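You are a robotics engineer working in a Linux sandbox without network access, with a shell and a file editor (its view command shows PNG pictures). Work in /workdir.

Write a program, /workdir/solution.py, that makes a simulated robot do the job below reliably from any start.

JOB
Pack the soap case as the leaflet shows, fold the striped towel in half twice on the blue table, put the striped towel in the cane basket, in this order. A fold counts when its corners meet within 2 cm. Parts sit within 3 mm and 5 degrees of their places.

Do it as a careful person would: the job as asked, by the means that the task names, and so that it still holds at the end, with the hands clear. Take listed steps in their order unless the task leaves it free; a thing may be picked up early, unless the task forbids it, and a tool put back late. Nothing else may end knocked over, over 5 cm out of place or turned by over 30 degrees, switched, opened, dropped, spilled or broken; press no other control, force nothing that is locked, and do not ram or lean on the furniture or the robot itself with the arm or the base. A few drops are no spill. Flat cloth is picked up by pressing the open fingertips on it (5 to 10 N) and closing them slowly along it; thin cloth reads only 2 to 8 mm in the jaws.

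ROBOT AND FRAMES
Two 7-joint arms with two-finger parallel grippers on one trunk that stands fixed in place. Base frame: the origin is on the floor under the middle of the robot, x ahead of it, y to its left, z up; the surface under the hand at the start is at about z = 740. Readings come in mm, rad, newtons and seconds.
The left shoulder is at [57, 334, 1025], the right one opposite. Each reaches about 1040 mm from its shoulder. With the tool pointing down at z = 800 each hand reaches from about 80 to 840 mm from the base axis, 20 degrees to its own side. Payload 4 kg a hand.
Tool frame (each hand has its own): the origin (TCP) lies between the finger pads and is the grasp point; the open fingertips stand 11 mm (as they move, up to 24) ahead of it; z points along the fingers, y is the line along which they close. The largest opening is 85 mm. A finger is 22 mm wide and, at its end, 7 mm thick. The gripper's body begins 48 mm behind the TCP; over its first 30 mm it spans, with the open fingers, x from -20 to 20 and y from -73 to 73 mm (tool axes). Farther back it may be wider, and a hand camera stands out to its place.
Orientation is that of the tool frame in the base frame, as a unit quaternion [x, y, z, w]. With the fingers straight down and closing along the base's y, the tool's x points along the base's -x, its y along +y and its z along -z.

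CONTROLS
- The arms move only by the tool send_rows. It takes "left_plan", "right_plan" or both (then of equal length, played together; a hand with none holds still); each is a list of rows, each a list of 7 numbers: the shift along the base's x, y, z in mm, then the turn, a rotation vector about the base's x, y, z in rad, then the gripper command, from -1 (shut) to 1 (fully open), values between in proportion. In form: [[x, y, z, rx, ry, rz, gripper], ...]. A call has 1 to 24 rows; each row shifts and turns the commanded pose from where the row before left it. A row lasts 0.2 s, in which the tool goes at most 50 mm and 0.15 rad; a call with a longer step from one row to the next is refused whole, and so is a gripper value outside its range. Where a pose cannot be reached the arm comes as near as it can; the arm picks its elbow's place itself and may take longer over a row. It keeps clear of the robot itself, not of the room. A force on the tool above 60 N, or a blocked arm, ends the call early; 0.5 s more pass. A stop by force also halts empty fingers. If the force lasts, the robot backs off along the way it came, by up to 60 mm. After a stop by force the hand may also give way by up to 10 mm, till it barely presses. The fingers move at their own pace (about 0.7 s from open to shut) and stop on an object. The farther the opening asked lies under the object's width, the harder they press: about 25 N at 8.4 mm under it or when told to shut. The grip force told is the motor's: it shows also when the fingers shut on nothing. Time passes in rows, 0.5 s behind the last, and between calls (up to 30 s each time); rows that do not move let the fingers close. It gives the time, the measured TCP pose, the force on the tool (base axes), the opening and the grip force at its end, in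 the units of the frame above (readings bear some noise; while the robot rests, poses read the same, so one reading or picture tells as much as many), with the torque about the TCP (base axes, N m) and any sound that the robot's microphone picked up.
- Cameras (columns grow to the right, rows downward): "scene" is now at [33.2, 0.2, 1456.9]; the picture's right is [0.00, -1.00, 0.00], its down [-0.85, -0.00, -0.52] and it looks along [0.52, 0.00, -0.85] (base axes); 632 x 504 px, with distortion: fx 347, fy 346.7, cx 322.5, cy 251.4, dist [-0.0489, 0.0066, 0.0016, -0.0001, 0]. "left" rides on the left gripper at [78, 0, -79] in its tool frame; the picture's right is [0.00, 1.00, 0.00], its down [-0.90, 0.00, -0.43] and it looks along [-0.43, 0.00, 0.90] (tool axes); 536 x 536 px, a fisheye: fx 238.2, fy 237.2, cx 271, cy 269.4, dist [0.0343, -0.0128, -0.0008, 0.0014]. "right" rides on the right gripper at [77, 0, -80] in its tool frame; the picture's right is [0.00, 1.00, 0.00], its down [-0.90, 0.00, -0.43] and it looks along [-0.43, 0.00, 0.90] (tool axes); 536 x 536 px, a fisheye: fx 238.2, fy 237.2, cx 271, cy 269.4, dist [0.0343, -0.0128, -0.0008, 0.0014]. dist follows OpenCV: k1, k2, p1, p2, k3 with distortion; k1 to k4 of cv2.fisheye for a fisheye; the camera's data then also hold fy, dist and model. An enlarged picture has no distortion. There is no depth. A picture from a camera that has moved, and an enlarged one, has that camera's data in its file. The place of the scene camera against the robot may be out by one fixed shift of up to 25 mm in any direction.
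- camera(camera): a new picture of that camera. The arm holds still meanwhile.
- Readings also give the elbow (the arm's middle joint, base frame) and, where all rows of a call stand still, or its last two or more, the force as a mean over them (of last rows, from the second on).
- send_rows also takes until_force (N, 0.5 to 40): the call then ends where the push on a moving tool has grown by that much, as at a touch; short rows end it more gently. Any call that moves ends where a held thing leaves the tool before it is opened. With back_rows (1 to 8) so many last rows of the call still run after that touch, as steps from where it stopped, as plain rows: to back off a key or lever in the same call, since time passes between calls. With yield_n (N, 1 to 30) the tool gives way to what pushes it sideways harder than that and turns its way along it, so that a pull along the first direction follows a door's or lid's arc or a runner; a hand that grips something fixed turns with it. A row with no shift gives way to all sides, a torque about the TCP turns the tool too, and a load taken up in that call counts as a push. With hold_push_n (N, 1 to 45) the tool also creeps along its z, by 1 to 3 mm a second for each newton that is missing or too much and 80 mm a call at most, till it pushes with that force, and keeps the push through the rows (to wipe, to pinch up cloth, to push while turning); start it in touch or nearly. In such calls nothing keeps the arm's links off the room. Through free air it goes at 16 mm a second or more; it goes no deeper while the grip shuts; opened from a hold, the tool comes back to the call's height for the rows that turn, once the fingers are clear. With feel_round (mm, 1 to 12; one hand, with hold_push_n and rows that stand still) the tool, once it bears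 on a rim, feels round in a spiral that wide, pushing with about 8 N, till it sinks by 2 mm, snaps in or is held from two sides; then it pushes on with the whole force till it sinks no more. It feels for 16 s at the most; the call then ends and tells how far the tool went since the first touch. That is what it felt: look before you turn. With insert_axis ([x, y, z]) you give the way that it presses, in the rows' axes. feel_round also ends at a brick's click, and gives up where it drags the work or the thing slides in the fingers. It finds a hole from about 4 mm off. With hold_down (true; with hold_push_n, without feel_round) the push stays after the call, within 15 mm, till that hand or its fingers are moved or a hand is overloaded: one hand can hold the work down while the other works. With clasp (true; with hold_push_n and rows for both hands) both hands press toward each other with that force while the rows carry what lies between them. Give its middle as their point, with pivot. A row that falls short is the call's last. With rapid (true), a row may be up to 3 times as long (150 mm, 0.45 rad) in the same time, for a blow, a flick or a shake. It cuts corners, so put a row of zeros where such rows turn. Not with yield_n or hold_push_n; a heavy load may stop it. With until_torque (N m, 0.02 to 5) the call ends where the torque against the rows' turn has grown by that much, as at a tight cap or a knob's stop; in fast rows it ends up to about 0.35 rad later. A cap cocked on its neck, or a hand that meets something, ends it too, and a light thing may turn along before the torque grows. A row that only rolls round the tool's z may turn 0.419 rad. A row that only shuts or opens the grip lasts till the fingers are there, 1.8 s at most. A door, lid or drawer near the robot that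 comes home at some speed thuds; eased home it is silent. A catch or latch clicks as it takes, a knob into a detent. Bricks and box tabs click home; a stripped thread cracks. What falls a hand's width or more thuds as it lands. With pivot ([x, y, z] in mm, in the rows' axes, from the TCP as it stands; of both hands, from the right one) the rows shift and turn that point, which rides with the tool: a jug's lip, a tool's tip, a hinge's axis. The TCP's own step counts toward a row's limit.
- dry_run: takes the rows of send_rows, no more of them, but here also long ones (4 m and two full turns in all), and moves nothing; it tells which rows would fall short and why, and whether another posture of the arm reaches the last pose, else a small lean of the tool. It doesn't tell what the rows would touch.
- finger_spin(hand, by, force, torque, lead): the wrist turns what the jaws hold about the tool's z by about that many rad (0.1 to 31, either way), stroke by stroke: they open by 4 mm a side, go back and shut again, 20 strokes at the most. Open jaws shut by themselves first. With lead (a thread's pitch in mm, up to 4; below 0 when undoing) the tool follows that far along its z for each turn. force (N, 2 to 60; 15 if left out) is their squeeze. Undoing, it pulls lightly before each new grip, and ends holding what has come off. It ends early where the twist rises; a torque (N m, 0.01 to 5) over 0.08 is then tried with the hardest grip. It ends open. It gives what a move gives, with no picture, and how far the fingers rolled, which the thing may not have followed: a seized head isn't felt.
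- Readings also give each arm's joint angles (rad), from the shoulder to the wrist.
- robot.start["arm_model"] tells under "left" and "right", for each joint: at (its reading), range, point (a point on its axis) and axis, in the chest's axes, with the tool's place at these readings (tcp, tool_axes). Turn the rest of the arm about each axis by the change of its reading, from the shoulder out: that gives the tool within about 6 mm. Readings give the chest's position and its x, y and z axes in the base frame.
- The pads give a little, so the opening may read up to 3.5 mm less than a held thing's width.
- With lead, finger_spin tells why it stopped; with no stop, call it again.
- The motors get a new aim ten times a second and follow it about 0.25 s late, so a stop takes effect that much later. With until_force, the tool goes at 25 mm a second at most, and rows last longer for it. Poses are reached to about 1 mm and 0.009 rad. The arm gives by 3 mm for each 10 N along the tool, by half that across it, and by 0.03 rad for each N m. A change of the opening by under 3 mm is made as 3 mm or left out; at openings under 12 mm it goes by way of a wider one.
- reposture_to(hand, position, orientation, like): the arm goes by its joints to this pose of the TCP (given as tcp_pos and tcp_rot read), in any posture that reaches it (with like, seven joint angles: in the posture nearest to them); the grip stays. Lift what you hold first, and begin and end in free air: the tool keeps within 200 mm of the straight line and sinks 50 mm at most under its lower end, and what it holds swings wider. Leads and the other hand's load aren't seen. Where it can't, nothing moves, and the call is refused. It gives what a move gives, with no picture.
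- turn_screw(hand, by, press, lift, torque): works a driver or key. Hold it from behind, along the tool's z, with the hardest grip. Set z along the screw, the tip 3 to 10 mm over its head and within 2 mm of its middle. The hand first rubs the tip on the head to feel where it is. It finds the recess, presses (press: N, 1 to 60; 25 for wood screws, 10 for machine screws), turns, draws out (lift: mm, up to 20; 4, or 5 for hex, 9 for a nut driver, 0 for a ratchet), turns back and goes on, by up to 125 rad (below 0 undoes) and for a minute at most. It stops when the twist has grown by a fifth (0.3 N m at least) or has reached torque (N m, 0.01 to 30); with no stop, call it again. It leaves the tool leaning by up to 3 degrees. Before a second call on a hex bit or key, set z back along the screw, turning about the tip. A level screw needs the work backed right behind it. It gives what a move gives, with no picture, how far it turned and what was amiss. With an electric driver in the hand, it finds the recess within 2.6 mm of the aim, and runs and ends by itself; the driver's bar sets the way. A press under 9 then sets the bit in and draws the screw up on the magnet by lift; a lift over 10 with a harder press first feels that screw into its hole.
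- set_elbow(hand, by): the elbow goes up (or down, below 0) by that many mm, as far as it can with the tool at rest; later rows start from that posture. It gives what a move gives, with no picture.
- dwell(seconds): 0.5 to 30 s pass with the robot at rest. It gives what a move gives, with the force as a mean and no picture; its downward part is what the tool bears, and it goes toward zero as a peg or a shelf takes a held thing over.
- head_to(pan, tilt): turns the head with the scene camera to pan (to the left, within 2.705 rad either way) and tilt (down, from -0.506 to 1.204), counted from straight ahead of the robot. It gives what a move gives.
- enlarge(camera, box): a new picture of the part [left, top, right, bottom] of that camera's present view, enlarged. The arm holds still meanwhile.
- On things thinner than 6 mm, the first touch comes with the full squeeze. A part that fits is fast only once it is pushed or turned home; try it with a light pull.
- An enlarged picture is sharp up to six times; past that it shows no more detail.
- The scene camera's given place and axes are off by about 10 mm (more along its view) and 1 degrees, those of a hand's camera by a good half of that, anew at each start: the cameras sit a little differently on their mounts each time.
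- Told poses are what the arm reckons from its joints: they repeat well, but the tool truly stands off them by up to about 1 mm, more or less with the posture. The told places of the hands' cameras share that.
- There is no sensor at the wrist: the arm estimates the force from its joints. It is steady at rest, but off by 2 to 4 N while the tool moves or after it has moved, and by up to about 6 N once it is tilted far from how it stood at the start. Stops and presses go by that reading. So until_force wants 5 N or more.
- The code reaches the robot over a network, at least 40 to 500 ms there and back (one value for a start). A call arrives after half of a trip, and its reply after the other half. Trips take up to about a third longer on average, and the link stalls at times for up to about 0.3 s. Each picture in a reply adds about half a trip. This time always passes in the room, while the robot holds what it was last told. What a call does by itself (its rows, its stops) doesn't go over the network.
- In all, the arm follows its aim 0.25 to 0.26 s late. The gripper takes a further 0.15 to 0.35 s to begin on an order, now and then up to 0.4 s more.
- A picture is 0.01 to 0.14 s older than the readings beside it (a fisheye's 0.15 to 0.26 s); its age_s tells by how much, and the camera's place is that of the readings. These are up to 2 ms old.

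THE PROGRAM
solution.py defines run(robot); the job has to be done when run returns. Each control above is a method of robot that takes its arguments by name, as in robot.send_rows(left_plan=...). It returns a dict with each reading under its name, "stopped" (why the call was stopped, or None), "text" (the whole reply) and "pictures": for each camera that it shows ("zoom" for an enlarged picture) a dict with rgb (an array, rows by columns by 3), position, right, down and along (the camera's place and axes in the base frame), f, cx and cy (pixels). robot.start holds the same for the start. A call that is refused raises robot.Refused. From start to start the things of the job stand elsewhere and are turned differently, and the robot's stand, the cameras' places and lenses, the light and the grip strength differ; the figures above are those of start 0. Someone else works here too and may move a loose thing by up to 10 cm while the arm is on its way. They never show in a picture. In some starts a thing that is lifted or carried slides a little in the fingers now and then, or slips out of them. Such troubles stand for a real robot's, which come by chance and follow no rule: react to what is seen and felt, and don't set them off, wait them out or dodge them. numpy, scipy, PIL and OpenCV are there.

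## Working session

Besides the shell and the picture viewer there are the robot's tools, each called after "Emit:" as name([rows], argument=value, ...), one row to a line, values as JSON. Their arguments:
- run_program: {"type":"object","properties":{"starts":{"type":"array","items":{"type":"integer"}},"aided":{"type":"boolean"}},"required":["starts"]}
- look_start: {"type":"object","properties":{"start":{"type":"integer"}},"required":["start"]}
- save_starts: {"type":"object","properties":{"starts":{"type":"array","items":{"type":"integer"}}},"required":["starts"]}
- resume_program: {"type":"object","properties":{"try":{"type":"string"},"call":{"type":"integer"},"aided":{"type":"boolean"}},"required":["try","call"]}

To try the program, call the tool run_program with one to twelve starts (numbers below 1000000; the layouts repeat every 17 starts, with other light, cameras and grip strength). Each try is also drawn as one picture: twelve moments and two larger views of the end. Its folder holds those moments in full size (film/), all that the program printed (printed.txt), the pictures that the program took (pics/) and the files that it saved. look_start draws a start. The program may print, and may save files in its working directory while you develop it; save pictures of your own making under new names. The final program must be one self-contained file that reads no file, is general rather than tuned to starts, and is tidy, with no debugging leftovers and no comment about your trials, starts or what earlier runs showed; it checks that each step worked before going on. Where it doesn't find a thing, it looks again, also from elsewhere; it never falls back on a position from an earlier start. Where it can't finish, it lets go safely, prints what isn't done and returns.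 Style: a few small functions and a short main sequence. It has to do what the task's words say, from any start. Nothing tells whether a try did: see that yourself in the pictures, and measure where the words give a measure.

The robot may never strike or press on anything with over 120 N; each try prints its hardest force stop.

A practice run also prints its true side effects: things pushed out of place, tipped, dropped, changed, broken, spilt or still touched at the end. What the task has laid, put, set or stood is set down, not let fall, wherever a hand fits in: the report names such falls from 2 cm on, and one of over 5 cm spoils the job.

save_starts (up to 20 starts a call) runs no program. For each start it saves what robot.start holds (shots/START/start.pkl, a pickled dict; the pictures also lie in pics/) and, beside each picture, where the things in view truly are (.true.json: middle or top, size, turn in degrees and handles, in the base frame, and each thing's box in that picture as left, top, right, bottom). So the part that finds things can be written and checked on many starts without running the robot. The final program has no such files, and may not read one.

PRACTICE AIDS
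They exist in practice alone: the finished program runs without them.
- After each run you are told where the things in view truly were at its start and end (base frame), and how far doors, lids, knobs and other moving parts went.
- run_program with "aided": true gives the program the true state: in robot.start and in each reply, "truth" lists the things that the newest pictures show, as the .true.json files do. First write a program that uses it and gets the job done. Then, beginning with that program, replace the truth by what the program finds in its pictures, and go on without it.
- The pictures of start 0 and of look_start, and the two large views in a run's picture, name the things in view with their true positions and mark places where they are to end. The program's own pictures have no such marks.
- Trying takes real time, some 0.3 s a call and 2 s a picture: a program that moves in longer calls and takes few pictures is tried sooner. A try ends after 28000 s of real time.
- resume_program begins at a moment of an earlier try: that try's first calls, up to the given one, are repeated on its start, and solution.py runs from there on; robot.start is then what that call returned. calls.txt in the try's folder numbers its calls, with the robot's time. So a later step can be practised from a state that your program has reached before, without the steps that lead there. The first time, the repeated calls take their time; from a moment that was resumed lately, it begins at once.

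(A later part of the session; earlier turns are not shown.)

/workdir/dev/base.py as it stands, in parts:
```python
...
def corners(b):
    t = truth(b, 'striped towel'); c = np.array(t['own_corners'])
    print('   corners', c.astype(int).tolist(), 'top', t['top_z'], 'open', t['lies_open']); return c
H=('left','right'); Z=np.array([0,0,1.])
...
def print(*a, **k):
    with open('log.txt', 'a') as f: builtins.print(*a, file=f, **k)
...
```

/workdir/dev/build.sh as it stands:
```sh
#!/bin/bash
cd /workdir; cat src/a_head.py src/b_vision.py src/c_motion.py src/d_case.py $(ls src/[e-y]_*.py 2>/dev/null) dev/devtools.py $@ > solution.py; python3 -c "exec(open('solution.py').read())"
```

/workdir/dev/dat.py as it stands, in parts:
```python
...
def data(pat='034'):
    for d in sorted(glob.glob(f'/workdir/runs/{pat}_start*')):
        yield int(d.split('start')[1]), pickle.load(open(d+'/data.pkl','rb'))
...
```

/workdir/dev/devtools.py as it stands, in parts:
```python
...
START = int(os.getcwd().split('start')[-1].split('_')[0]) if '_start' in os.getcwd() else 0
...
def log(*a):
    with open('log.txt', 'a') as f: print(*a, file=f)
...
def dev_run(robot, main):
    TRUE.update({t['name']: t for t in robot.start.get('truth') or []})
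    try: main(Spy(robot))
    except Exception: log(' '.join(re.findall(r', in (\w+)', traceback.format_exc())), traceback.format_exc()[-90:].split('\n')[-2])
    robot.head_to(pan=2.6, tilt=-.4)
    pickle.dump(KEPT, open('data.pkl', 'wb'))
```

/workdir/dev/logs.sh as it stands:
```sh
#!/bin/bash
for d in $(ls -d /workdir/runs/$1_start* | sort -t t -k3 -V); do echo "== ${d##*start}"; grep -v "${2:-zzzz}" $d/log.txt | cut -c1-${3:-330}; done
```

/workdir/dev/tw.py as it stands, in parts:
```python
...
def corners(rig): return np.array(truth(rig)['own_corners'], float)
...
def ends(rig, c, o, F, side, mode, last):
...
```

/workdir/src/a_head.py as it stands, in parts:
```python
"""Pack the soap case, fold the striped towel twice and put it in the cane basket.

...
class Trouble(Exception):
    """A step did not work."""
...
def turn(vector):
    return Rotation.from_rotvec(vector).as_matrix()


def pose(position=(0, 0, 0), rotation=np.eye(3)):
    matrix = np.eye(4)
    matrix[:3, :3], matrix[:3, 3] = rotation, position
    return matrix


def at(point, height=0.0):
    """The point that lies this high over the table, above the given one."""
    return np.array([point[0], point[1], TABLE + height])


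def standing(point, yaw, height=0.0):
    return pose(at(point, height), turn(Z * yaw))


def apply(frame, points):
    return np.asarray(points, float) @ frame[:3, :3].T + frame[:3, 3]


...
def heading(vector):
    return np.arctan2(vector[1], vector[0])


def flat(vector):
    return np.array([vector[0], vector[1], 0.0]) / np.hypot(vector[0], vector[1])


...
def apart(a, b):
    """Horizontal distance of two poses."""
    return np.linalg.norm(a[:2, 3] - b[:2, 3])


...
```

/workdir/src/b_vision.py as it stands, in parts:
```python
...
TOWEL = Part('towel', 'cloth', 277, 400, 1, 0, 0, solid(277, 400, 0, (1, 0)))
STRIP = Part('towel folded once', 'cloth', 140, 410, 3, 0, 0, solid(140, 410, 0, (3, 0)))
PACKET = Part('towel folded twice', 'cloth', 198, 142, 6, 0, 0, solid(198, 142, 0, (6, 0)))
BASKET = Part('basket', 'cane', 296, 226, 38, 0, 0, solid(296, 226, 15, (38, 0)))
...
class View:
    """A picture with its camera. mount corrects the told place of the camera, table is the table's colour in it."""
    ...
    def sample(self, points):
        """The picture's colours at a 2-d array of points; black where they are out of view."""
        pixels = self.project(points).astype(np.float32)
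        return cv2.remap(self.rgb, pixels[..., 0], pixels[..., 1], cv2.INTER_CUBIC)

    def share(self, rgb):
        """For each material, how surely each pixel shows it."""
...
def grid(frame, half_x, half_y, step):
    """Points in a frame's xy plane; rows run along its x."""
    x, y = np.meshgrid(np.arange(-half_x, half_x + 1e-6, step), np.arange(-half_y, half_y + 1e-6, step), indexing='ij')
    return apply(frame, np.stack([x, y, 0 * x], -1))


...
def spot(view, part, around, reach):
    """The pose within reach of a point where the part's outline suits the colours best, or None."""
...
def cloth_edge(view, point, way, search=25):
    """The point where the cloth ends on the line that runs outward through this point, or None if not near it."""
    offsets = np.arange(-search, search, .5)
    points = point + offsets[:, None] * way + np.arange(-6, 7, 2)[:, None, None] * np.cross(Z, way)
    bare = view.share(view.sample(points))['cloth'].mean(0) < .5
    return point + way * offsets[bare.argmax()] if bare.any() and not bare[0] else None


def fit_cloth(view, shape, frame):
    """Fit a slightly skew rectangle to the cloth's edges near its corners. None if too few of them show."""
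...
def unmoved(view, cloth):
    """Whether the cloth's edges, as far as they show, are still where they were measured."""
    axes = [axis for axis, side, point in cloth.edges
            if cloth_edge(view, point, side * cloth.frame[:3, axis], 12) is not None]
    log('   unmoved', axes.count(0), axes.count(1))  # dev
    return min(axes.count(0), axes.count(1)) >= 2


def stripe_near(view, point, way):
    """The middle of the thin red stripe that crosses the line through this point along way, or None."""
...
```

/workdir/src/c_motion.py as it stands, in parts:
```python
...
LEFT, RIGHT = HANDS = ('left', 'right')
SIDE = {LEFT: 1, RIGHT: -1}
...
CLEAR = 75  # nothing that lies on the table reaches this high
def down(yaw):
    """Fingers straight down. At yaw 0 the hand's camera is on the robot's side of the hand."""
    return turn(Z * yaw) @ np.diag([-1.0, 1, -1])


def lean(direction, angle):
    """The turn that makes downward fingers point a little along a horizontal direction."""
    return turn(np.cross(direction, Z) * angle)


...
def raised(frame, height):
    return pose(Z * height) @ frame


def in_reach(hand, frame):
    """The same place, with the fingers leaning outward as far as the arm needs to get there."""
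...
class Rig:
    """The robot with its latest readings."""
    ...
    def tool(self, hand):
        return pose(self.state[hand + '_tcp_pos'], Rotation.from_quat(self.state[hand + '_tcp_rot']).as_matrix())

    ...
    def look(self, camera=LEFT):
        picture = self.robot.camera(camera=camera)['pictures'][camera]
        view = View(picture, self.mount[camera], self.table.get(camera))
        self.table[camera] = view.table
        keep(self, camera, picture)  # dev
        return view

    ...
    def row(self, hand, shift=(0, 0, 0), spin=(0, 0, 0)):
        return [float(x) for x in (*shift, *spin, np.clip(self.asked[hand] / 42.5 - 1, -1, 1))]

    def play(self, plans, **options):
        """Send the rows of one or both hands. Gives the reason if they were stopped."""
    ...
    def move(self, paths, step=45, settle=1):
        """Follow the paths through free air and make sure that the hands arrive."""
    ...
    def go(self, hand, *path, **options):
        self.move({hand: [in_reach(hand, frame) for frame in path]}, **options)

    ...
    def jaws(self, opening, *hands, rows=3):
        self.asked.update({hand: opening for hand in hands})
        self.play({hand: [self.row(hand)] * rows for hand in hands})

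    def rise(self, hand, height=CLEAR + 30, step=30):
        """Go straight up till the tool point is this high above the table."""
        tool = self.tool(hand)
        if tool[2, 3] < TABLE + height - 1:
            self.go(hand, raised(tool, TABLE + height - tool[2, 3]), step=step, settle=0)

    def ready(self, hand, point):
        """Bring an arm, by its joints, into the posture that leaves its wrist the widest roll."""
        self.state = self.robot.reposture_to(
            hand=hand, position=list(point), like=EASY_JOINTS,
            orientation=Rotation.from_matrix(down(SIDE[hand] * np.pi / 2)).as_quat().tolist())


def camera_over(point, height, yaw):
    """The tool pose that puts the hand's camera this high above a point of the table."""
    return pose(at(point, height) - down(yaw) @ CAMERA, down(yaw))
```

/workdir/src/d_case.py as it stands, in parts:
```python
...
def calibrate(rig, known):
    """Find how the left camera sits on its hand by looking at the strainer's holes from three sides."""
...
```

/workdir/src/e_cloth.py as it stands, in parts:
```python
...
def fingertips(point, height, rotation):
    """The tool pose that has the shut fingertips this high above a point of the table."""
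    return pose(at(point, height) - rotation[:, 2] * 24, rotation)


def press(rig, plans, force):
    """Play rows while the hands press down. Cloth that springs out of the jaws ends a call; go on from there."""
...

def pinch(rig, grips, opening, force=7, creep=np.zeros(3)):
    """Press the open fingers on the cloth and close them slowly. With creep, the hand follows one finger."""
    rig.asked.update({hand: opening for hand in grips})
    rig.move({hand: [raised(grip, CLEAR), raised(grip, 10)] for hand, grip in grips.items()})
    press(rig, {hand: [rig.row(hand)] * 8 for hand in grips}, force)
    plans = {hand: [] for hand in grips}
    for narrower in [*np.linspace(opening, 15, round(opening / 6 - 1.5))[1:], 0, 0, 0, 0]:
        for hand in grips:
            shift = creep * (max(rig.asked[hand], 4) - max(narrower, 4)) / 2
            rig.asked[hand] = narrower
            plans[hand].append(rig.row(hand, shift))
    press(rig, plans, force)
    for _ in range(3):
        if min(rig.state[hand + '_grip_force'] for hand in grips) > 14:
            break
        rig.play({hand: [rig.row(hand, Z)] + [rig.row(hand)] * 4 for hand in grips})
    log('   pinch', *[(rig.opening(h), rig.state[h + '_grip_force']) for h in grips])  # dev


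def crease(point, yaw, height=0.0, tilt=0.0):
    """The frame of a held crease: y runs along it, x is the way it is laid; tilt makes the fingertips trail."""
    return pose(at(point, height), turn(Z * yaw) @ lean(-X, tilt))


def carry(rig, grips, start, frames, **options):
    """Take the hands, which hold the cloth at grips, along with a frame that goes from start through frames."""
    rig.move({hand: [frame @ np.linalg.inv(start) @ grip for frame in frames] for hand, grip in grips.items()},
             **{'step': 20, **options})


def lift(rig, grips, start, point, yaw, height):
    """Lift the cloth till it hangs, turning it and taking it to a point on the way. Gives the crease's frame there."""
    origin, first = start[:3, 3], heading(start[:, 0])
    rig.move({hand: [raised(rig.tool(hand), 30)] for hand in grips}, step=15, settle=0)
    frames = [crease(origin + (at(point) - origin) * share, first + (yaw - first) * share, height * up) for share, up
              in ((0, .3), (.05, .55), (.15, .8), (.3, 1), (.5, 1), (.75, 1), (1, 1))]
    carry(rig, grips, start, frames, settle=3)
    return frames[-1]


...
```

View /workdir/my/a3.png

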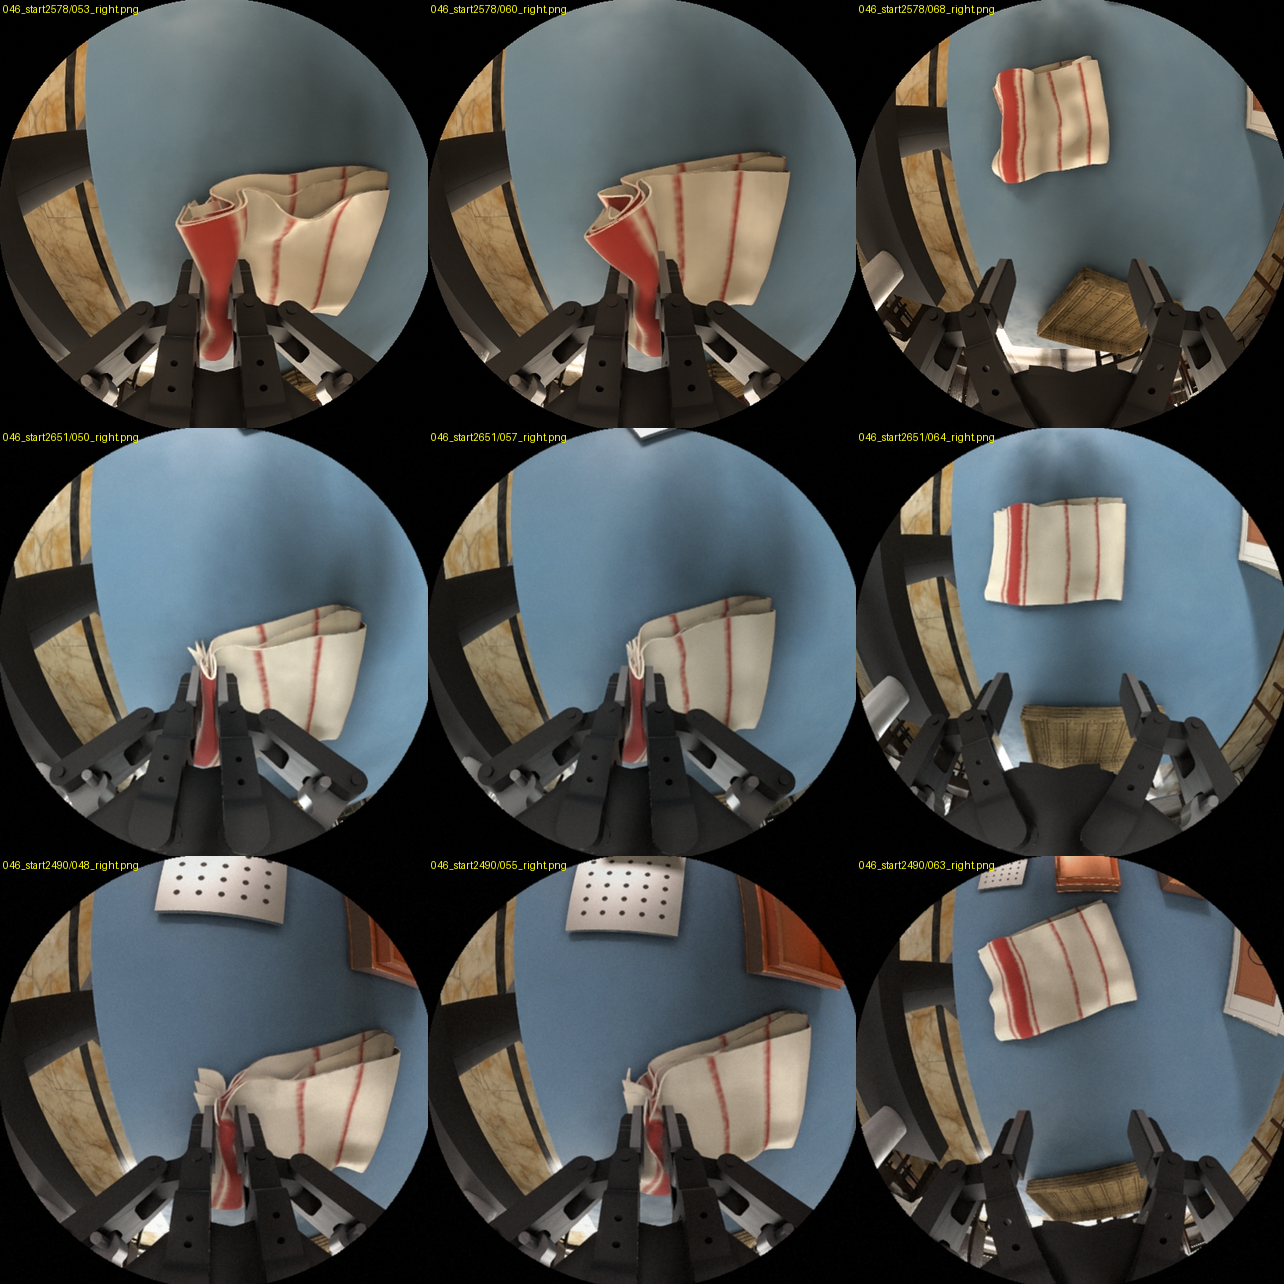

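```bash
cd /workdir && python3 - <<'E'
p='src/e_cloth.py'; s=open(p).read()
i=s.index('def pinch('); j=s.index('def crease(')
s=s[:i]+'''def pinch(rig, cloth, grips, opening, force=7, creep=np.zeros(3)):
    """Press the open fingers on the cloth and close them slowly. With creep, the hand follows one finger."""
    rig.asked.update({hand: opening for hand in grips})
    rig.move({hand: [raised(grip, CLEAR)] for hand, grip in grips.items()}, settle=2)
    if not unmoved(rig.look(next(iter(grips))), cloth):
        raise Trouble('the towel has moved')
    rig.move({hand: [raised(grip, 10)] for hand, grip in grips.items()})
    press(rig, {hand: [rig.row(hand)] * 8 for hand in grips}, force)
    close_on(rig, grips, [*np.linspace(opening, 15, round(opening / 6 - 1.5))[1:], 0, 0, 0, 0], force, creep)
    for _ in range(3):
        if min(rig.state[hand + '_grip_force'] for hand in grips) > 14:
            break
        rig.play({hand: [rig.row(hand, Z)] + [rig.row(hand)] * 4 for hand in grips})
    log('   pinch', *[(rig.opening(h), rig.state[h + '_grip_force']) for h in grips])  # dev
    check_held(rig, grips)


def check_held(rig, hands):
    for hand in hands:
        if rig.opening(hand) < 1:
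            raise Trouble(f'the {hand} hand does not hold the towel')


'''+s[j:]
s=s.replace('close_on(','work_jaws(')
s=s.replace('def pinch(','''def work_jaws(rig, hands, openings, force, creep):
    """Take the jaws through these openings while they press down. With creep, the hand follows one finger."""
    plans = {hand: [] for hand in hands}
    for opening, hand in product(openings, hands):
        shift = creep * (max(rig.asked[hand], 4) - max(opening, 4)) / 2
        rig.asked[hand] = opening
        plans[hand].append(rig.row(hand, shift))
    press(rig, plans, force)


def pinch(''',1)
s=s.replace("close them slowly. With creep, the hand follows one finger.","close them slowly.")
i=s.index('def lift(')
s=s[:i]+'''def let_down(rig, grips, start, point, yaw, tilt):
    """Bring the held crease down to a point, open the jaws and lift the hands off."""
    carry(rig, grips, start, [crease(point, yaw, 10, tilt)])
    rig.jaws(38, *grips, rows=4)
    carry(rig, grips, start, [crease(point + turn(Z * yaw) @ X * 20, yaw, 30, tilt), crease(point, yaw, 150)], step=25)

'''
open(p,'w').write(s)
E
cat > src/f_towel.py <<'E'

# ---------------------------------------------------------------- the towel

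TOWEL_POINTS = ((560, -50), (480, 120), (520, -200), (680, 50))
BASKET_POINTS = ((600, -430), (500, -520), (700, -300), (520, -250))
SLANT = -.24  # of the towel after its first fold; the far forearm then passes the near wrist


def park(rig, hand):
    rig.rise(hand, 150)
    rig.go(hand, pose((460, 360 * SIDE[hand], 1020), down(SIDE[hand] * 2.2)), settle=0)


def view_of(rig, hand, point, height):
    rig.rise(hand, 150)
    rig.go(hand, camera_over(point, height, SIDE[hand] * (np.pi if hand == LEFT else np.pi / 2)), settle=2)
    return rig.look(hand)


def table_edge(rig):
    """How far ahead of the robot the table begins."""
    for x in (470, 380, 600):
        view = view_of(rig, LEFT, (x, 0), 330)
        points = grid(standing((x, 0), 0), 200, 150, 2)
        shown = cv2.blur(view.share(view.sample(points))['table'], (5, 5)) > .5
        first = shown.argmax(0)
        if np.mean((first > 0) & (abs(first - np.median(first)) < 6)) > .5:
            return points[int(np.median(first)), 0, 0]
    raise Trouble("the table's edge is not to be seen")


def find_cloth(rig, shape, expected):
    """Measure the towel, which should have this shape. Gives it and the picture it came from."""
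    for point in (expected, *TOWEL_POINTS):
        for _ in range(3):
            view = view_of(rig, LEFT, point, 270)
            frame = spot(view, shape, at(point), 220)
            if frame is None:
                break
            cloth, point = fit_cloth(view, shape, frame), frame[:3, 3]
            seen(rig, shape, frame, cloth)  # dev
            if cloth and apart(frame, view.frame) < 70:
                return cloth, view
    raise Trouble(f'the {shape.name} is not to be seen')


def checked(rig, shape, expected):
    """The towel and its picture, if it has the outline that its folds should give it."""
    cloth, view = find_cloth(rig, shape, expected)
    if np.any(abs(cloth.size - (shape.length, shape.width)) > 22):
        raise Trouble(f'the {shape.name} measures {cloth.size[0]:.0f} by {cloth.size[1]:.0f} mm')
    return cloth, view


def edge_middle(view, cloth, axis, side):
    """Where the cloth ends in the middle of one of its sides."""
    way = side * cloth.frame[:3, axis]
    point = cloth.frame[:3, 3] + way * cloth.size[axis] / 2 + Z * 2
    edge = cloth_edge(view, point, way)
    return point if edge is None else edge


def first_fold(rig, cloth, view, edge):
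    """Lift the towel by the middles of its short sides, so that it hangs doubled, and lay it down near the edge."""
    yaw = heading(cloth.frame[:, 0])
    points = {hand: edge_middle(view, cloth, 1, SIDE[hand]) - cloth.frame[:3, 1] * 10 * SIDE[hand] for hand in HANDS}
    aimed(rig, 1, points)  # dev
    grips = {hand: fingertips(points[hand], 0, down(yaw + SIDE[hand] * np.pi / 2)) for hand in HANDS}
    pinch(rig, cloth, grips, 50)
    start, way = crease(sum(points.values()) / 2, yaw), turn(Z * SLANT) @ X
    hem = at((edge + 70, np.clip(start[1, 3] + 18, -140, 25)))
    rig.move({hand: [raised(rig.tool(hand), 30)] for hand in HANDS}, step=15, settle=0)
    carry(rig, grips, start, [raised(start, 137), crease(hem - way * 55, SLANT, 137)], settle=3)
    check_held(rig, grips)
    carry(rig, grips, start, [crease(hem + way * far, SLANT, height) for far, height in ((-55, 132), (-30, 118), (0, 100))],
          settle=0)
    let_down(rig, grips, start, hem + way * 120, SLANT, .12)
    return hem + way * 70


def second_grips(view, cloth):
    """Where the hands take the middle stripe: the left one on the lower layer's hem, the right one on the crease."""
    across, along = cloth.frame[:3, 0], cloth.frame[:3, 1]
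    yaw, hem = heading(across), edge_middle(view, cloth, 0, -1)
    stripe = stripe_near(view, hem + across * 5, along)
    log('   stripe', None if stripe is None else round((stripe - hem) @ along, 1))  # dev
    if stripe is not None:
        hem = hem + along * ((stripe - hem) @ along)
    fold = edge_middle(view, cloth, 0, 1)
    points = {LEFT: hem - across * T.get('hx', 1) - along * .5, RIGHT: fold - across * T.get('tx', 5) - along * 6}
    aimed(rig, 2, points) if False else None  # dev
    return points, {LEFT: fingertips(points[LEFT], 0, lean(across, -.02) @ down(yaw + np.pi - .06)),
                    RIGHT: fingertips(points[RIGHT], 0, lean(-across, .25) @ down(yaw - np.pi))}


def second_fold(rig, cloth, view, edge):
    """Lift the folded towel by its middle, turn it and draw it over the table's edge, which evens out its ends."""
    across, along = cloth.frame[:3, 0], cloth.frame[:3, 1]
    points, grips = second_grips(view, cloth)
    aimed(rig, 2, points)  # dev
    beside = {hand: at(points[hand] + Y * 130 * SIDE[hand], 140) for hand in HANDS}
    rig.move({hand: [pose(beside[hand], down(2.4 * SIDE[hand])), pose(beside[hand], grips[hand][:3, :3])] for hand in HANDS},
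             settle=0)
    creep = along * T.get('creep', .6)
    pinch(rig, cloth, grips, 48, creep=creep)
    grips = {LEFT: pose(creep * 22) @ grips[LEFT], RIGHT: pose(creep * 22 + across * 4) @ grips[RIGHT]}
    start = crease(sum(points.values()) / 2 + creep * 22, heading(along))
    origin, goal = start[:3, 3], at((edge + 40, max(cloth.frame[1, 3], .8 * (edge - 435))))
    rig.move({hand: [raised(rig.tool(hand), 30)] for hand in HANDS}, step=15, settle=0)
    carry(rig, grips, start, [crease(origin + (goal - origin) * share, heading(along) * (1 - share), 205 * up) for share, up
                              in ((0, .3), (.05, .55), (.15, .8), (.3, 1), (.5, 1), (.75, 1), (1, 1))], settle=3)
    rel(rig, 'hang2')  # dev
    check_held(rig, grips)
    paths = {LEFT: [], RIGHT: []}
    trail, hold = T.get('trail', .32), T.get('hold', 14)
    for far, height, tilt, trail in ((-75, 205, 0, trail), (-75, 130, 0, trail), (135, 100, .15, trail - .15)):
        carried = crease(goal + X * far, 0, height, tilt) @ np.linalg.inv(start)
        tips = apply(carried @ grips[LEFT], Z * 24)
        paths[LEFT].append(pose(tips, lean(-X, trail)) @ pose(-tips) @ carried @ grips[LEFT])
        paths[RIGHT].append(raised(carried @ grips[RIGHT], hold))
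    rig.move(paths, step=20, settle=0)
    let_down(rig, grips, start, goal + X * 190, 0, .15)
    return goal + X * 105


def find_basket(rig, expected):
    for point in (expected, *BASKET_POINTS):
        for _ in range(3):
            view = view_of(rig, RIGHT, point, 300)
            frame = spot(view, BASKET, at(point), 220)
            if frame is None:
                break
            point = frame[:3, 3]
            seen(rig, BASKET, frame, None)  # dev
            if apart(frame, view.frame) < 80:
                return frame, view
    raise Trouble('the basket is not to be seen')


def take_packet(rig, cloth):
    """Pinch all four layers by the corners, the near finger keeping them in place, and lift them till the towel hangs."""
    o, side, inset, force = T.get('o', 80), T.get('side', 25), T.get('inset', 12), T.get('F', 16)
    along, yaw = cloth.frame[:3, 0], heading(cloth.frame[:, 0])
    point = apply(cloth.frame, (inset + o / 2 - cloth.size[0] / 2, cloth.size[1] / 2 - side - 3, 0))
    aimed(rig, 3, {RIGHT: point - along * (inset + o / 2) + cloth.frame[:3, 1] * side})  # dev
    pinch(rig, cloth, {RIGHT: fingertips(point, 4, down(yaw - np.pi / 2))}, o, force, -along)
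    rel(rig, 'grasp'); rig.look(RIGHT)  # dev
    grips = {RIGHT: rig.tool(RIGHT)}
    start = crease(apply(grips[RIGHT], Z * 24), yaw)
    carry(rig, grips, start, [crease(start[:3, 3] + along * far, yaw, height)
                              for far, height in ((0, 20), (15, 60), (37, 92), (74, 143), (74, 183))])
    rel(rig, 'hang3')  # dev
    check_held(rig, grips)
    return np.linalg.inv(start) @ grips[RIGHT]


def lay_in_basket(rig, held, basket):
    """Lower the hanging towel into the basket's far end, draw it out flat and open the jaws without moving its corners."""
    def over(x, height):
        return in_reach(RIGHT, crease(apply(basket, (x, T.get('lateral', 25), 0)), heading(basket[:, 0]), height) @ held)

    for _ in range(3):
        rig.move({RIGHT: [over(55, 183)]}, step=25, settle=3)
        seen_at = spot(rig.look(RIGHT), BASKET, basket[:3, 3], 130)
        log('   basket again', round(spot.score, 2), None if seen_at is None else (seen_at - basket)[:2, 3].round())  # dev
        if seen_at is None or apart(seen_at, basket) < 20:
            break
        basket = seen_at
    check_held(rig, [RIGHT])
    rig.move({RIGHT: [over(x, height) for x, height in ((55, 138), (35, 113), (5, 88), (-95, 35), (-85, 14))]}, step=20)
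    rel(rig, 'laid', heading(basket[:, 0])); rig.look(RIGHT)  # dev
    press(rig, {RIGHT: [rig.row(RIGHT)] * 5}, T.get('F2', 16))
    rig.asked[RIGHT] = 8
    work_jaws(rig, [RIGHT], [*np.linspace(16, 74, 8), 74, 74], T.get('F2', 16), -basket[:3, 0])
    rel(rig, 'END', heading(basket[:, 0]))  if rig.rise(RIGHT) is None else None # dev
    return basket


def put_in_basket(rig, cloth, view, edge):
    park(rig, LEFT)
    basket = lay_in_basket(rig, *(take_packet(rig, cloth), rig.basket))
    return basket[:3, 3]


def fold_towel(rig):
    edge, place = table_edge(rig), TOWEL_POINTS[0]
    log('edge', edge)  # dev
    rig.basket = find_basket(rig, BASKET_POINTS[0])[0]
    for shape, step in ((TOWEL, first_fold), (STRIP, second_fold), (PACKET, put_in_basket)):
        for attempt in range(4):
            park(rig, RIGHT)
            cloth, view = checked(rig, shape, place)
            try:
                place = step(rig, cloth, view, edge)
                break
            except Trouble as trouble:
                log('TROUBLE', trouble)  # dev
                rig.jaws(40, *HANDS)
        rel(rig, step.__name__, SLANT * (shape is TOWEL))  # dev
    basket, view = find_basket(rig, place)
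    log('in basket', TRUE['striped towel'].get('lies_open'), apply(np.linalg.inv(basket), TRUE['striped towel']['corners'])[:, :2].round().tolist())  # dev
E
cat > dev/tw2.py <<'E'
T = {}
def truth(rig, name='striped towel'):
    rig.robot.camera(camera='scene'); return TRUE.get(name)
def spread(c): return round(max(np.linalg.norm(p-q) for p in c for q in c))
def rel(rig, tag, yaw=0):
    if not TRUE: return
    t = truth(rig); c = np.array(t['own_corners'], float); m = c.mean(0); d = turn(Z*yaw)@X; e = np.cross(Z, d)
    log('  %d' % rig.state['time'], tag, ' '.join('%s(%d,%d,%d)' % (n, round((p-m)@d), round((p-m)@e), p[2]-741) for n, p in zip(('NL','NR','FR','FL'), c)), 'top', int(t['top_z']-741), 'S', spread(c))
def seen(rig, shape, frame, cloth):
    s = '%s %.2f' % (shape.name[-5:], spot.score)
    if cloth: s += ' size %s n%d' % (cloth.size.round(), len(cloth.edges))
    if TRUE and shape is BASKET: s += ' err %s' % (frame[:2, 3]-TRUE['hamam basket']['top'][:2]).round()
    log('  seen', s)
def aimed(rig, k, P):
    if not TRUE: return
    c = np.array(TRUE['striped towel']['own_corners'], float); nl, nr, fr, fl = c; ey = flat(c[0]+c[3]-c[1]-c[2]) if k < 3 else Y; ex = np.cross(ey, Z); M = c.mean(0)
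    W = {1: {LEFT: (fl+nl)/2-ey*16, RIGHT: (fr+nr)/2+ey*4}, 2: {LEFT: ex*(((nl+nr)/2)@ex-10)+ey*(((fr+fl)/2)@ey+2), RIGHT: M+ex*127-ey*6}, 3: {RIGHT: np.array([c[:, 0].max()-4, M[1], 0])}}[k]
    log('   aim err', *[np.round([(P[h]-W[h])@ex, (P[h]-W[h])@ey], 1) for h in P])
E
cat > dev/m3.py <<'E'
def main(robot):
    rig = Rig(robot); V = START//17 % 12
    rig.ready(RIGHT, (420, -380, 1040)); rig.ready(LEFT, (520, 340, 1040))
    calibrate(rig, {}); fold_towel(rig)
def run(robot): dev_run(robot, main)
E
sed -i '/aimed(rig, 2, points) if False/d' src/f_towel.py
dev/build.sh dev/tw2.py dev/m3.py; python3 -c "
for l,V in ((0,0),(3,0),(7,0),(12,0)): print(2652+V*17+l)"
```

```text
2652
2655
2659
2664
```

```bash
cd /workdir && python3 - <<'E'
p='src/e_cloth.py'; s=open(p).read()
i=s.index('def let_down(')
s=s[:i]+'''def hands_off(rig, grips, start, point, yaw, tilt):
    """Open the jaws round the crease that they have brought to this point, and lift them off it."""
    rig.jaws(38, *grips, rows=4)
    carry(rig, grips, start, [crease(point + turn(Z * yaw) @ X * 20, yaw, 30, tilt), crease(point, yaw, 150)], step=25)

'''
open(p,'w').write(s)
p='src/f_towel.py'; s=open(p).read()
s=s.replace('''[crease(hem + way * far, SLANT, height) for far, height in ((-55, 132), (-30, 118), (0, 100))],
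          settle=0)
    let_down(''','''[crease(hem + way * far, SLANT, height, tilt) for far, height, tilt
                              in ((-55, 132, 0), (-30, 118, 0), (0, 100, 0), (120, 9, .12))])
    hands_off(''')
s=s.replace("(135, 100, .15, trail - .15)):","(135, 100, .15, trail - .15), (190, 11, .15, 0)):")
s=s.replace("grips[RIGHT], hold))","grips[RIGHT], hold * (trail > 0)))")
s=s.replace("    rig.move(paths, step=20, settle=0)\n    let_down(","    rig.move(paths, step=20, settle=3)\n    hands_off(")
open(p,'w').write(s)
E
dev/build.sh dev/tw2.py dev/m3.py
```

```text
(no output)
```

Emit:
run_program(starts=[2652,2655,2659,2664], aided=true)

```text
start 2652: the program ran to its end; ended at 163 s after 79 calls; force stops 0; side effects: none; picture: runs/047_start2652/film.png
truly, at the start (base frame, mm): copper soap case middle [551.0, 253.0, 756.0], turned -86.0 degrees; soap strainer middle [434.0, 226.0, 761.0], turned -87.0 degrees; laurel soap middle [609.0, 495.0, 757.0], turned 88.0 degrees; rose soap middle [688.0, 474.0, 757.0], turned 161.0 degrees; pumice stone middle [716.0, 380.0, 757.0], turned -65.0 degrees; henna pot middle [366.0, 207.0, 757.0], turned 81.0 degrees; copper case lid middle [733.0, 247.0, 769.0], turned -90.0 degrees; striped towel middle [547.0, -65.0, 741.0], its own corners [[410.0, 145.0, 748.0], [401.0, -255.0, 741.0], [678.0, -271.0, 741.0], [686.0, 130.0, 741.0]], 100% lying open; blue table top [700.0, -20.0, 740.0], turned -90.0 degrees; hamam basket top [604.0, -418.0, 745.0], turned -89.0 degrees; leaflet middle [904.0, 197.0, 873.0], turned -87.0 degrees
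truly, at the end (base frame, mm): copper soap case middle [551.0, 253.0, 756.0], turned -86.0 degrees; soap strainer middle [434.0, 226.0, 761.0], turned -87.0 degrees; henna pot middle [366.0, 207.0, 757.0], turned 81.0 degrees; copper case lid middle [733.0, 247.0, 769.0], turned -90.0 degrees; striped towel middle [566.0, -427.0, 755.0], its own corners [[509.0, -373.0, 749.0], [505.0, -383.0, 749.0], [507.0, -378.0, 749.0], [508.0, -383.0, 748.0]], 22% lying open; blue table top [700.0, -20.0, 740.0], turned -90.0 degrees; hamam basket top [604.0, -418.0, 745.0], turned -89.0 degrees; cane basket middle [604.0, -418.0, 760.0], turned -89.0 degrees

start 2655: the program ran to its end; ended at 124 s after 61 calls; force stops 0; side effects: none; picture: runs/047_start2655/film.png
truly, at the start (base frame, mm): copper soap case middle [598.0, 331.0, 756.0], turned -93.0 degrees; soap strainer middle [463.0, 303.0, 761.0], turned 115.0 degrees; laurel soap middle [531.0, 466.0, 757.0], turned -72.0 degrees; rose soap middle [513.0, 555.0, 757.0], turned -40.0 degrees; pumice stone middle [610.0, 552.0, 757.0], turned 90.0 degrees; henna pot middle [443.0, 484.0, 757.0], turned 111.0 degrees; copper case lid middle [746.0, 337.0, 769.0], turned -100.0 degrees; striped towel middle [653.0, -6.0, 741.0], its own corners [[502.0, 197.0, 741.0], [518.0, -204.0, 741.0], [796.0, -203.0, 741.0], [779.0, 198.0, 741.0]], 100% lying open; blue table top [750.0, 30.0, 740.0], turned -90.0 degrees; hamam basket top [573.0, -345.0, 745.0], turned -84.0 degrees; cane basket middle [573.0, -345.0, 760.0], turned -84.0 degrees
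truly, at the end (base frame, mm): copper soap case middle [598.0, 331.0, 756.0], turned -93.0 degrees; soap strainer middle [463.0, 303.0, 761.0], turned 115.0 degrees; laurel soap middle [531.0, 466.0, 757.0], turned -72.0 degrees; rose soap middle [513.0, 555.0, 757.0], turned -40.0 degrees; pumice stone middle [610.0, 552.0, 757.0], turned 90.0 degrees; henna pot middle [443.0, 484.0, 757.0], turned 111.0 degrees; copper case lid middle [746.0, 337.0, 769.0], turned -100.0 degrees; striped towel middle [457.0, -33.0, 776.0], its own corners [[460.0, -64.0, 741.0], [414.0, -28.0, 741.0], [434.0, -32.0, 741.0], [447.0, -58.0, 741.0]], 18% lying open; blue table top [750.0, 30.0, 740.0], turned -90.0 degrees; hamam basket top [573.0, -345.0, 745.0], turned -84.0 degrees; cane basket middle [573.0, -345.0, 760.0], turned -84.0 degrees

start 2659: the program ran to its end; ended at 233 s after 99 calls; force stops 0; side effects: none; picture: runs/047_start2659/film.png
truly, at the start (base frame, mm): copper soap case middle [597.0, 359.0, 756.0], turned -86.0 degrees; soap strainer middle [480.0, 360.0, 761.0], turned -109.0 degrees; laurel soap middle [562.0, 544.0, 757.0], turned 179.0 degrees; rose soap middle [734.0, 557.0, 757.0], turned 60.0 degrees; pumice stone middle [446.0, 528.0, 757.0], turned 8.0 degrees; henna pot middle [625.0, 553.0, 757.0], turned -151.0 degrees; copper case lid middle [732.0, 356.0, 769.0], turned -109.0 degrees; striped towel middle [600.0, 1.0, 741.0], its own corners [[441.0, 198.0, 741.0], [473.0, -202.0, 741.0], [750.0, -191.0, 741.0], [718.0, 209.0, 741.0]], 100% lying open; blue table top [750.0, 30.0, 740.0], turned -90.0 degrees; hamam basket top [680.0, -337.0, 745.0], turned -94.0 degrees; cane basket middle [680.0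, -337.0, 760.0], turned -94.0 degrees
truly, at the end (base frame, mm): copper soap case middle [597.0, 359.0, 756.0], turned -86.0 degrees; soap strainer middle [480.0, 360.0, 761.0], turned -109.0 degrees; pumice stone middle [446.0, 528.0, 757.0], turned 8.0 degrees; copper case lid middle [732.0, 356.0, 769.0], turned -109.0 degrees; striped towel middle [656.0, -345.0, 754.0], its own corners [[593.0, -297.0, 751.0], [586.0, -309.0, 750.0], [588.0, -302.0, 750.0], [590.0, -305.0, 749.0]], 23% lying open; blue table top [750.0, 30.0, 740.0], turned -90.0 degrees; hamam basket top [680.0, -337.0, 745.0], turned -94.0 degrees; cane basket middle [680.0, -337.0, 760.0], turned -94.0 degrees

start 2664: the program ran to its end; ended at 108 s after 50 calls; force stops 0; side effects: none; picture: runs/047_start2664/film.png
truly, at the start (base frame, mm): copper soap case middle [561.0, 268.0, 756.0], turned -88.0 degrees; soap strainer middle [438.0, 326.0, 761.0], turned -87.0 degrees; laurel soap middle [561.0, 397.0, 757.0], turned -87.0 degrees; rose soap middle [515.0, 510.0, 757.0], turned -37.0 degrees; pumice stone middle [653.0, 439.0, 757.0], turned -3.0 degrees; henna pot middle [718.0, 461.0, 757.0], turned -87.0 degrees; copper case lid middle [671.0, 265.0, 769.0], turned -89.0 degrees; striped towel middle [604.0, -62.0, 741.0], its own corners [[438.0, 128.0, 741.0], [485.0, -270.0, 741.0], [761.0, -247.0, 741.0], [714.0, 151.0, 741.0]], 100% lying open; blue table top [700.0, -20.0, 740.0], turned -90.0 degrees; hamam basket top [653.0, -432.0, 745.0], turned -103.0 degrees
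truly, at the end (base frame, mm): copper soap case middle [561.0, 268.0, 756.0], turned -88.0 degrees; soap strainer middle [438.0, 326.0, 761.0], turned -87.0 degrees; copper case lid middle [671.0, 265.0, 769.0], turned -89.0 degrees; striped towel middle [478.0, -48.0, 743.0], its own corners [[468.0, 155.0, 743.0], [372.0, -210.0, 743.0], [343.0, -197.0, 741.0], [471.0, 152.0, 741.0]], 53% lying open; blue table top [700.0, -20.0, 740.0], turned -90.0 degrees; hamam basket top [653.0, -432.0, 745.0], turned -103.0 degrees; cane basket middle [653.0, -432.0, 760.0], turned -103.0 degrees
```

```bash
cd /workdir && dev/logs.sh 047
```

```text
== 2652
mount [ 1.000e-02  1.520e+00  9.051e+00 -7.000e-03 -1.600e-02 -1.700e-02] 0.10226127149213483
edge 352.0
  seen asket 1.30 err [-4. -4.]
  seen towel 1.15 size [284. 402.] n15
   aim err [-1.6  6.8] [-1.1  0.7]
   unmoved 4 3
   pinch (2.3, 25.9) (2.3, 26.2)
  74 first_fold NL(-1,207,7) NR(-5,-195,1) FR(4,-206,0) FL(3,193,0) top 17 S 413
  seen  once 1.18 size [144. 410.] n16
   stripe -2.8
   aim err [0.3 1.2] [0.5 0.4]
   unmoved 8 8
   pinch (2.3, 11.6) (3.2, 25.5)
  104 hang2 NL(8,11,21) NR(-10,-5,25) FR(-2,-4,20) FL(5,-2,21) top 222 S 24
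  116 second_fold NL(0,6,0) NR(0,-5,5) FR(0,1,3) FL(1,-3,2) top 23 S 12
  seen twice 1.26 size [200. 145.] n16
   aim err [ 2.4 12.8]
   unmoved 8 5
   pinch (14.5, 24.9)
  138 grasp NL(1,6,0) NR(-2,-4,2) FR(0,2,1) FL(1,-2,0) top 34 S 11
  141 hang3 NL(4,8,160) NR(-6,-8,167) FR(0,2,162) FL(2,-2,160) top 207 S 21
   basket again 1.09 [-2. -2.]
  150 laid NL(2,7,6) NR(-2,-8,7) FR(0,2,8) FL(0,-2,6) top 47 S 15
    stop stopped in row 3 (right hand): the held thing left the tool; the comma
  157 END NL(2,6,8) NR(-2,-4,8) FR(0,1,8) FL(1,-4,7) top 39 S 11
  157 put_in_basket NL(2,6,8) NR(-2,-4,8) FR(0,1,8) FL(1,-4,7) top 39 S 11
  seen asket 1.09 err [-4. -4.]
in basket 0.22 [[-95.0, 39.0], [-114.0, -75.0], [68.0, -42.0], [21.0, 90.0]]
== 2655
mount [-1.980e-01 -1.776e+00 -2.175e+00  5.000e-03  4.000e-03  1.000e-03] 0.09752478591318035
edge 402.0
  seen asket 1.12 err [3. 3.]
  seen asket 1.18 err [3. 3.]
  seen towel 1.05 size [256. 401.] n13
  seen towel 1.21 size [285. 402.] n16
   aim err [-1.   3.5] [ 0.5 -2.6]
   unmoved 4 4
   pinch (2.3, 32.7) (2.3, 32.8)
  72 first_fold NL(-2,208,1) NR(-4,-194,1) FR(5,-207,0) FL(1,193,0) top 17 S 415
  seen  once 1.23 size [143. 411.] n16
   stripe -2.6
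   aim err [1.5 0. ] [ 1.5 -1.7]
   unmoved 8 8
   pinch (1.2, 0.1) (3.9, 7.6)
  100 hang2 NL(15,-18,0) NR(-18,20,0) FR(-2,12,0) FL(5,-14,0) top 219 S 51
TROUBLE the left hand does not hold the towel
dev_run main fold_towel checked find_cloth <run_path>.Trouble: the towel folded once is not to be seen
== 2659
mount [ 6.104  0.277  4.974  0.007 -0.009 -0.012] 0.1298463498426297
edge 402.0
  seen asket 1.07 err [-4. -9.]
  seen asket 1.19 err [ 0. -9.]
  seen towel 1.14 size [284. 401.] n16
  seen towel 1.18 size [284. 401.] n16
   aim err [0.8 3. ] [-0.4 -0.8]
   unmoved 4 4
   pinch (2.4, 31.6) (4.1, 3.6)
  90 first_fold NL(-1,207,1) NR(-5,-194,1) FR(5,-207,0) FL(1,194,0) top 17 S 415
  seen  once 1.21 size [142. 409.] n16
   stripe -3.1
   aim err [ 0.3 -0.1] [ 1.2 -2.1]
   unmoved 8 8
   pinch (2.4, 7.7) (0.0, 0.1)
TROUBLE the right hand does not hold the towel
  seen  once 1.17 size [143. 397.] n15
   stripe -0.8
   aim err [4.7 1.1] [ 5.8 -2.3]
   unmoved 7 8
   pinch (2.4, 8.4) (3.1, 31.6)
  158 hang2 NL(9,8,20) NR(-8,-6,25) FR(-6,-2,19) FL(4,0,21) top 225 S 23
  171 second_fold NL(0,4,0) NR(-2,-4,5) FR(0,3,3) FL(2,-2,2) top 22 S 10
  seen twice 1.27 size [202. 143.] n16
   aim err [1.5 8.9]
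   unmoved 7 6
   pinch (13.9, 31.2)
  197 grasp NL(1,3,0) NR(-2,-3,3) FR(0,2,1) FL(1,-2,0) top 33 S 7
  203 hang3 NL(4,5,158) NR(-4,-6,160) FR(-1,2,160) FL(2,-1,158) top 204 S 14
   basket again 1.03 [2. 6.]
  214 laid NL(2,5,7) NR(-2,-5,7) FR(-1,2,7) FL(1,-2,6) top 48 S 11
    stop stopped in row 3 (right hand): the held thing left the tool; the comma
  224 END NL(4,6,10) NR(-3,-6,9) FR(-1,1,9) FL(1,-2,8) top 39 S 14
  224 put_in_basket NL(4,6,10) NR(-3,-6,9) FR(-1,1,9) FL(1,-2,8) top 39 S 14
  seen asket 1.02 err [ 0. -5.]
in basket 0.23 [[-92.0, 40.0], [-94.0, -87.0], [81.0, -30.0], [20.0, 95.0]]
== 2664
mount [ 6.092e+00  1.570e+00  7.622e+00 -2.000e-03 -9.000e-03 -4.000e-03] 0.11445157823853341
edge 352.0
  seen asket 1.25 err [ 7. -2.]
  seen towel 1.12 size [275. 401.] n16
   aim err [1.3 5.2] [-12.5   0.4]
   unmoved 4 4
   pinch (2.3, 27.7) (2.3, 26.9)
  72 first_fold NL(-1,201,2) NR(14,-200,2) FR(-16,-199,0) FL(3,199,0) top 17 S 401
  seen  once 1.06 size [147. 402.] n16
   stripe 2.7
   aim err [-18.4   2.3] [ 2.2 -1.3]
   unmoved 7 8
   pinch (2.6, 6.5) (0.0, 0.0)
TROUBLE the right hand does not hold the towel
  seen  once 1.07 size [143. 387.] n14
dev_run main fold_towel checked <run_path>.Trouble: the towel folded once measures 143 by 387 mm
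```

```bash
cd /workdir
cat > dev/t8.py <<'E'
import pickle,glob,sys,time
exec(open('src/a_head.py').read()); exec(open('src/b_vision.py').read()); log=print
def getview(k): return View(k['pic'],k['mount'] if k['cam']=='left' else np.zeros(6),k['table'][k['cam']])
def load(run,s): return pickle.load(open('runs/%s_start%s/data.pkl'%(run,s),'rb'))
def top(v,c,hx,hy,s=1,z=2): return v.sample(grid(standing(c,0,z),hx,hy,s))[::-1,::-1]
def mark(im,c,hx,hy,s,p,col=(0,255,0)): cv2.circle(im,(int((hy-(p[1]-c[1]))/s),int((hx-(p[0]-c[0]))/s)),2,col,-1)
def save(ims,name,cols):
    h=max(i.shape[0] for i in ims); w=max(i.shape[1] for i in ims); ims=[np.pad(np.clip(i,0,255).astype(np.uint8),((0,h-i.shape[0]),(0,w-i.shape[1]),(0,0))) for i in ims]
    while len(ims)%cols: ims.append(ims[0]*0)
    cv2.imwrite('my/'+name,np.vstack([np.hstack(ims[i:i+cols]) for i in range(0,len(ims),cols)])[...,::-1])
E
cat > dev/t9.py <<'E'
exec(open('dev/t8.py').read())
ims=[]
for s in (2664,2655):
    k=[k for k in load('047',s) if 'find_cloth' in k['tag']][0]; v=getview(k); c=k['truth']['striped towel']['centre']
    f=spot(v,TOWEL,at(c),100); cl=fit_cloth(v,TOWEL,f)
    im=np.ascontiguousarray(top(v,c,200,260))
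    ims.append(im); ims.append(np.repeat(v.share(im)['cloth'][...,None],3,2)*255)
    for e in cl.edges: mark(im,c,200,260,1,e[2])
    ims.append(cv2.resize(v.rgb,(400,400)))
save(ims,'a4.png',3)
E
python3 dev/t9.py
```

```text
(no output)
```

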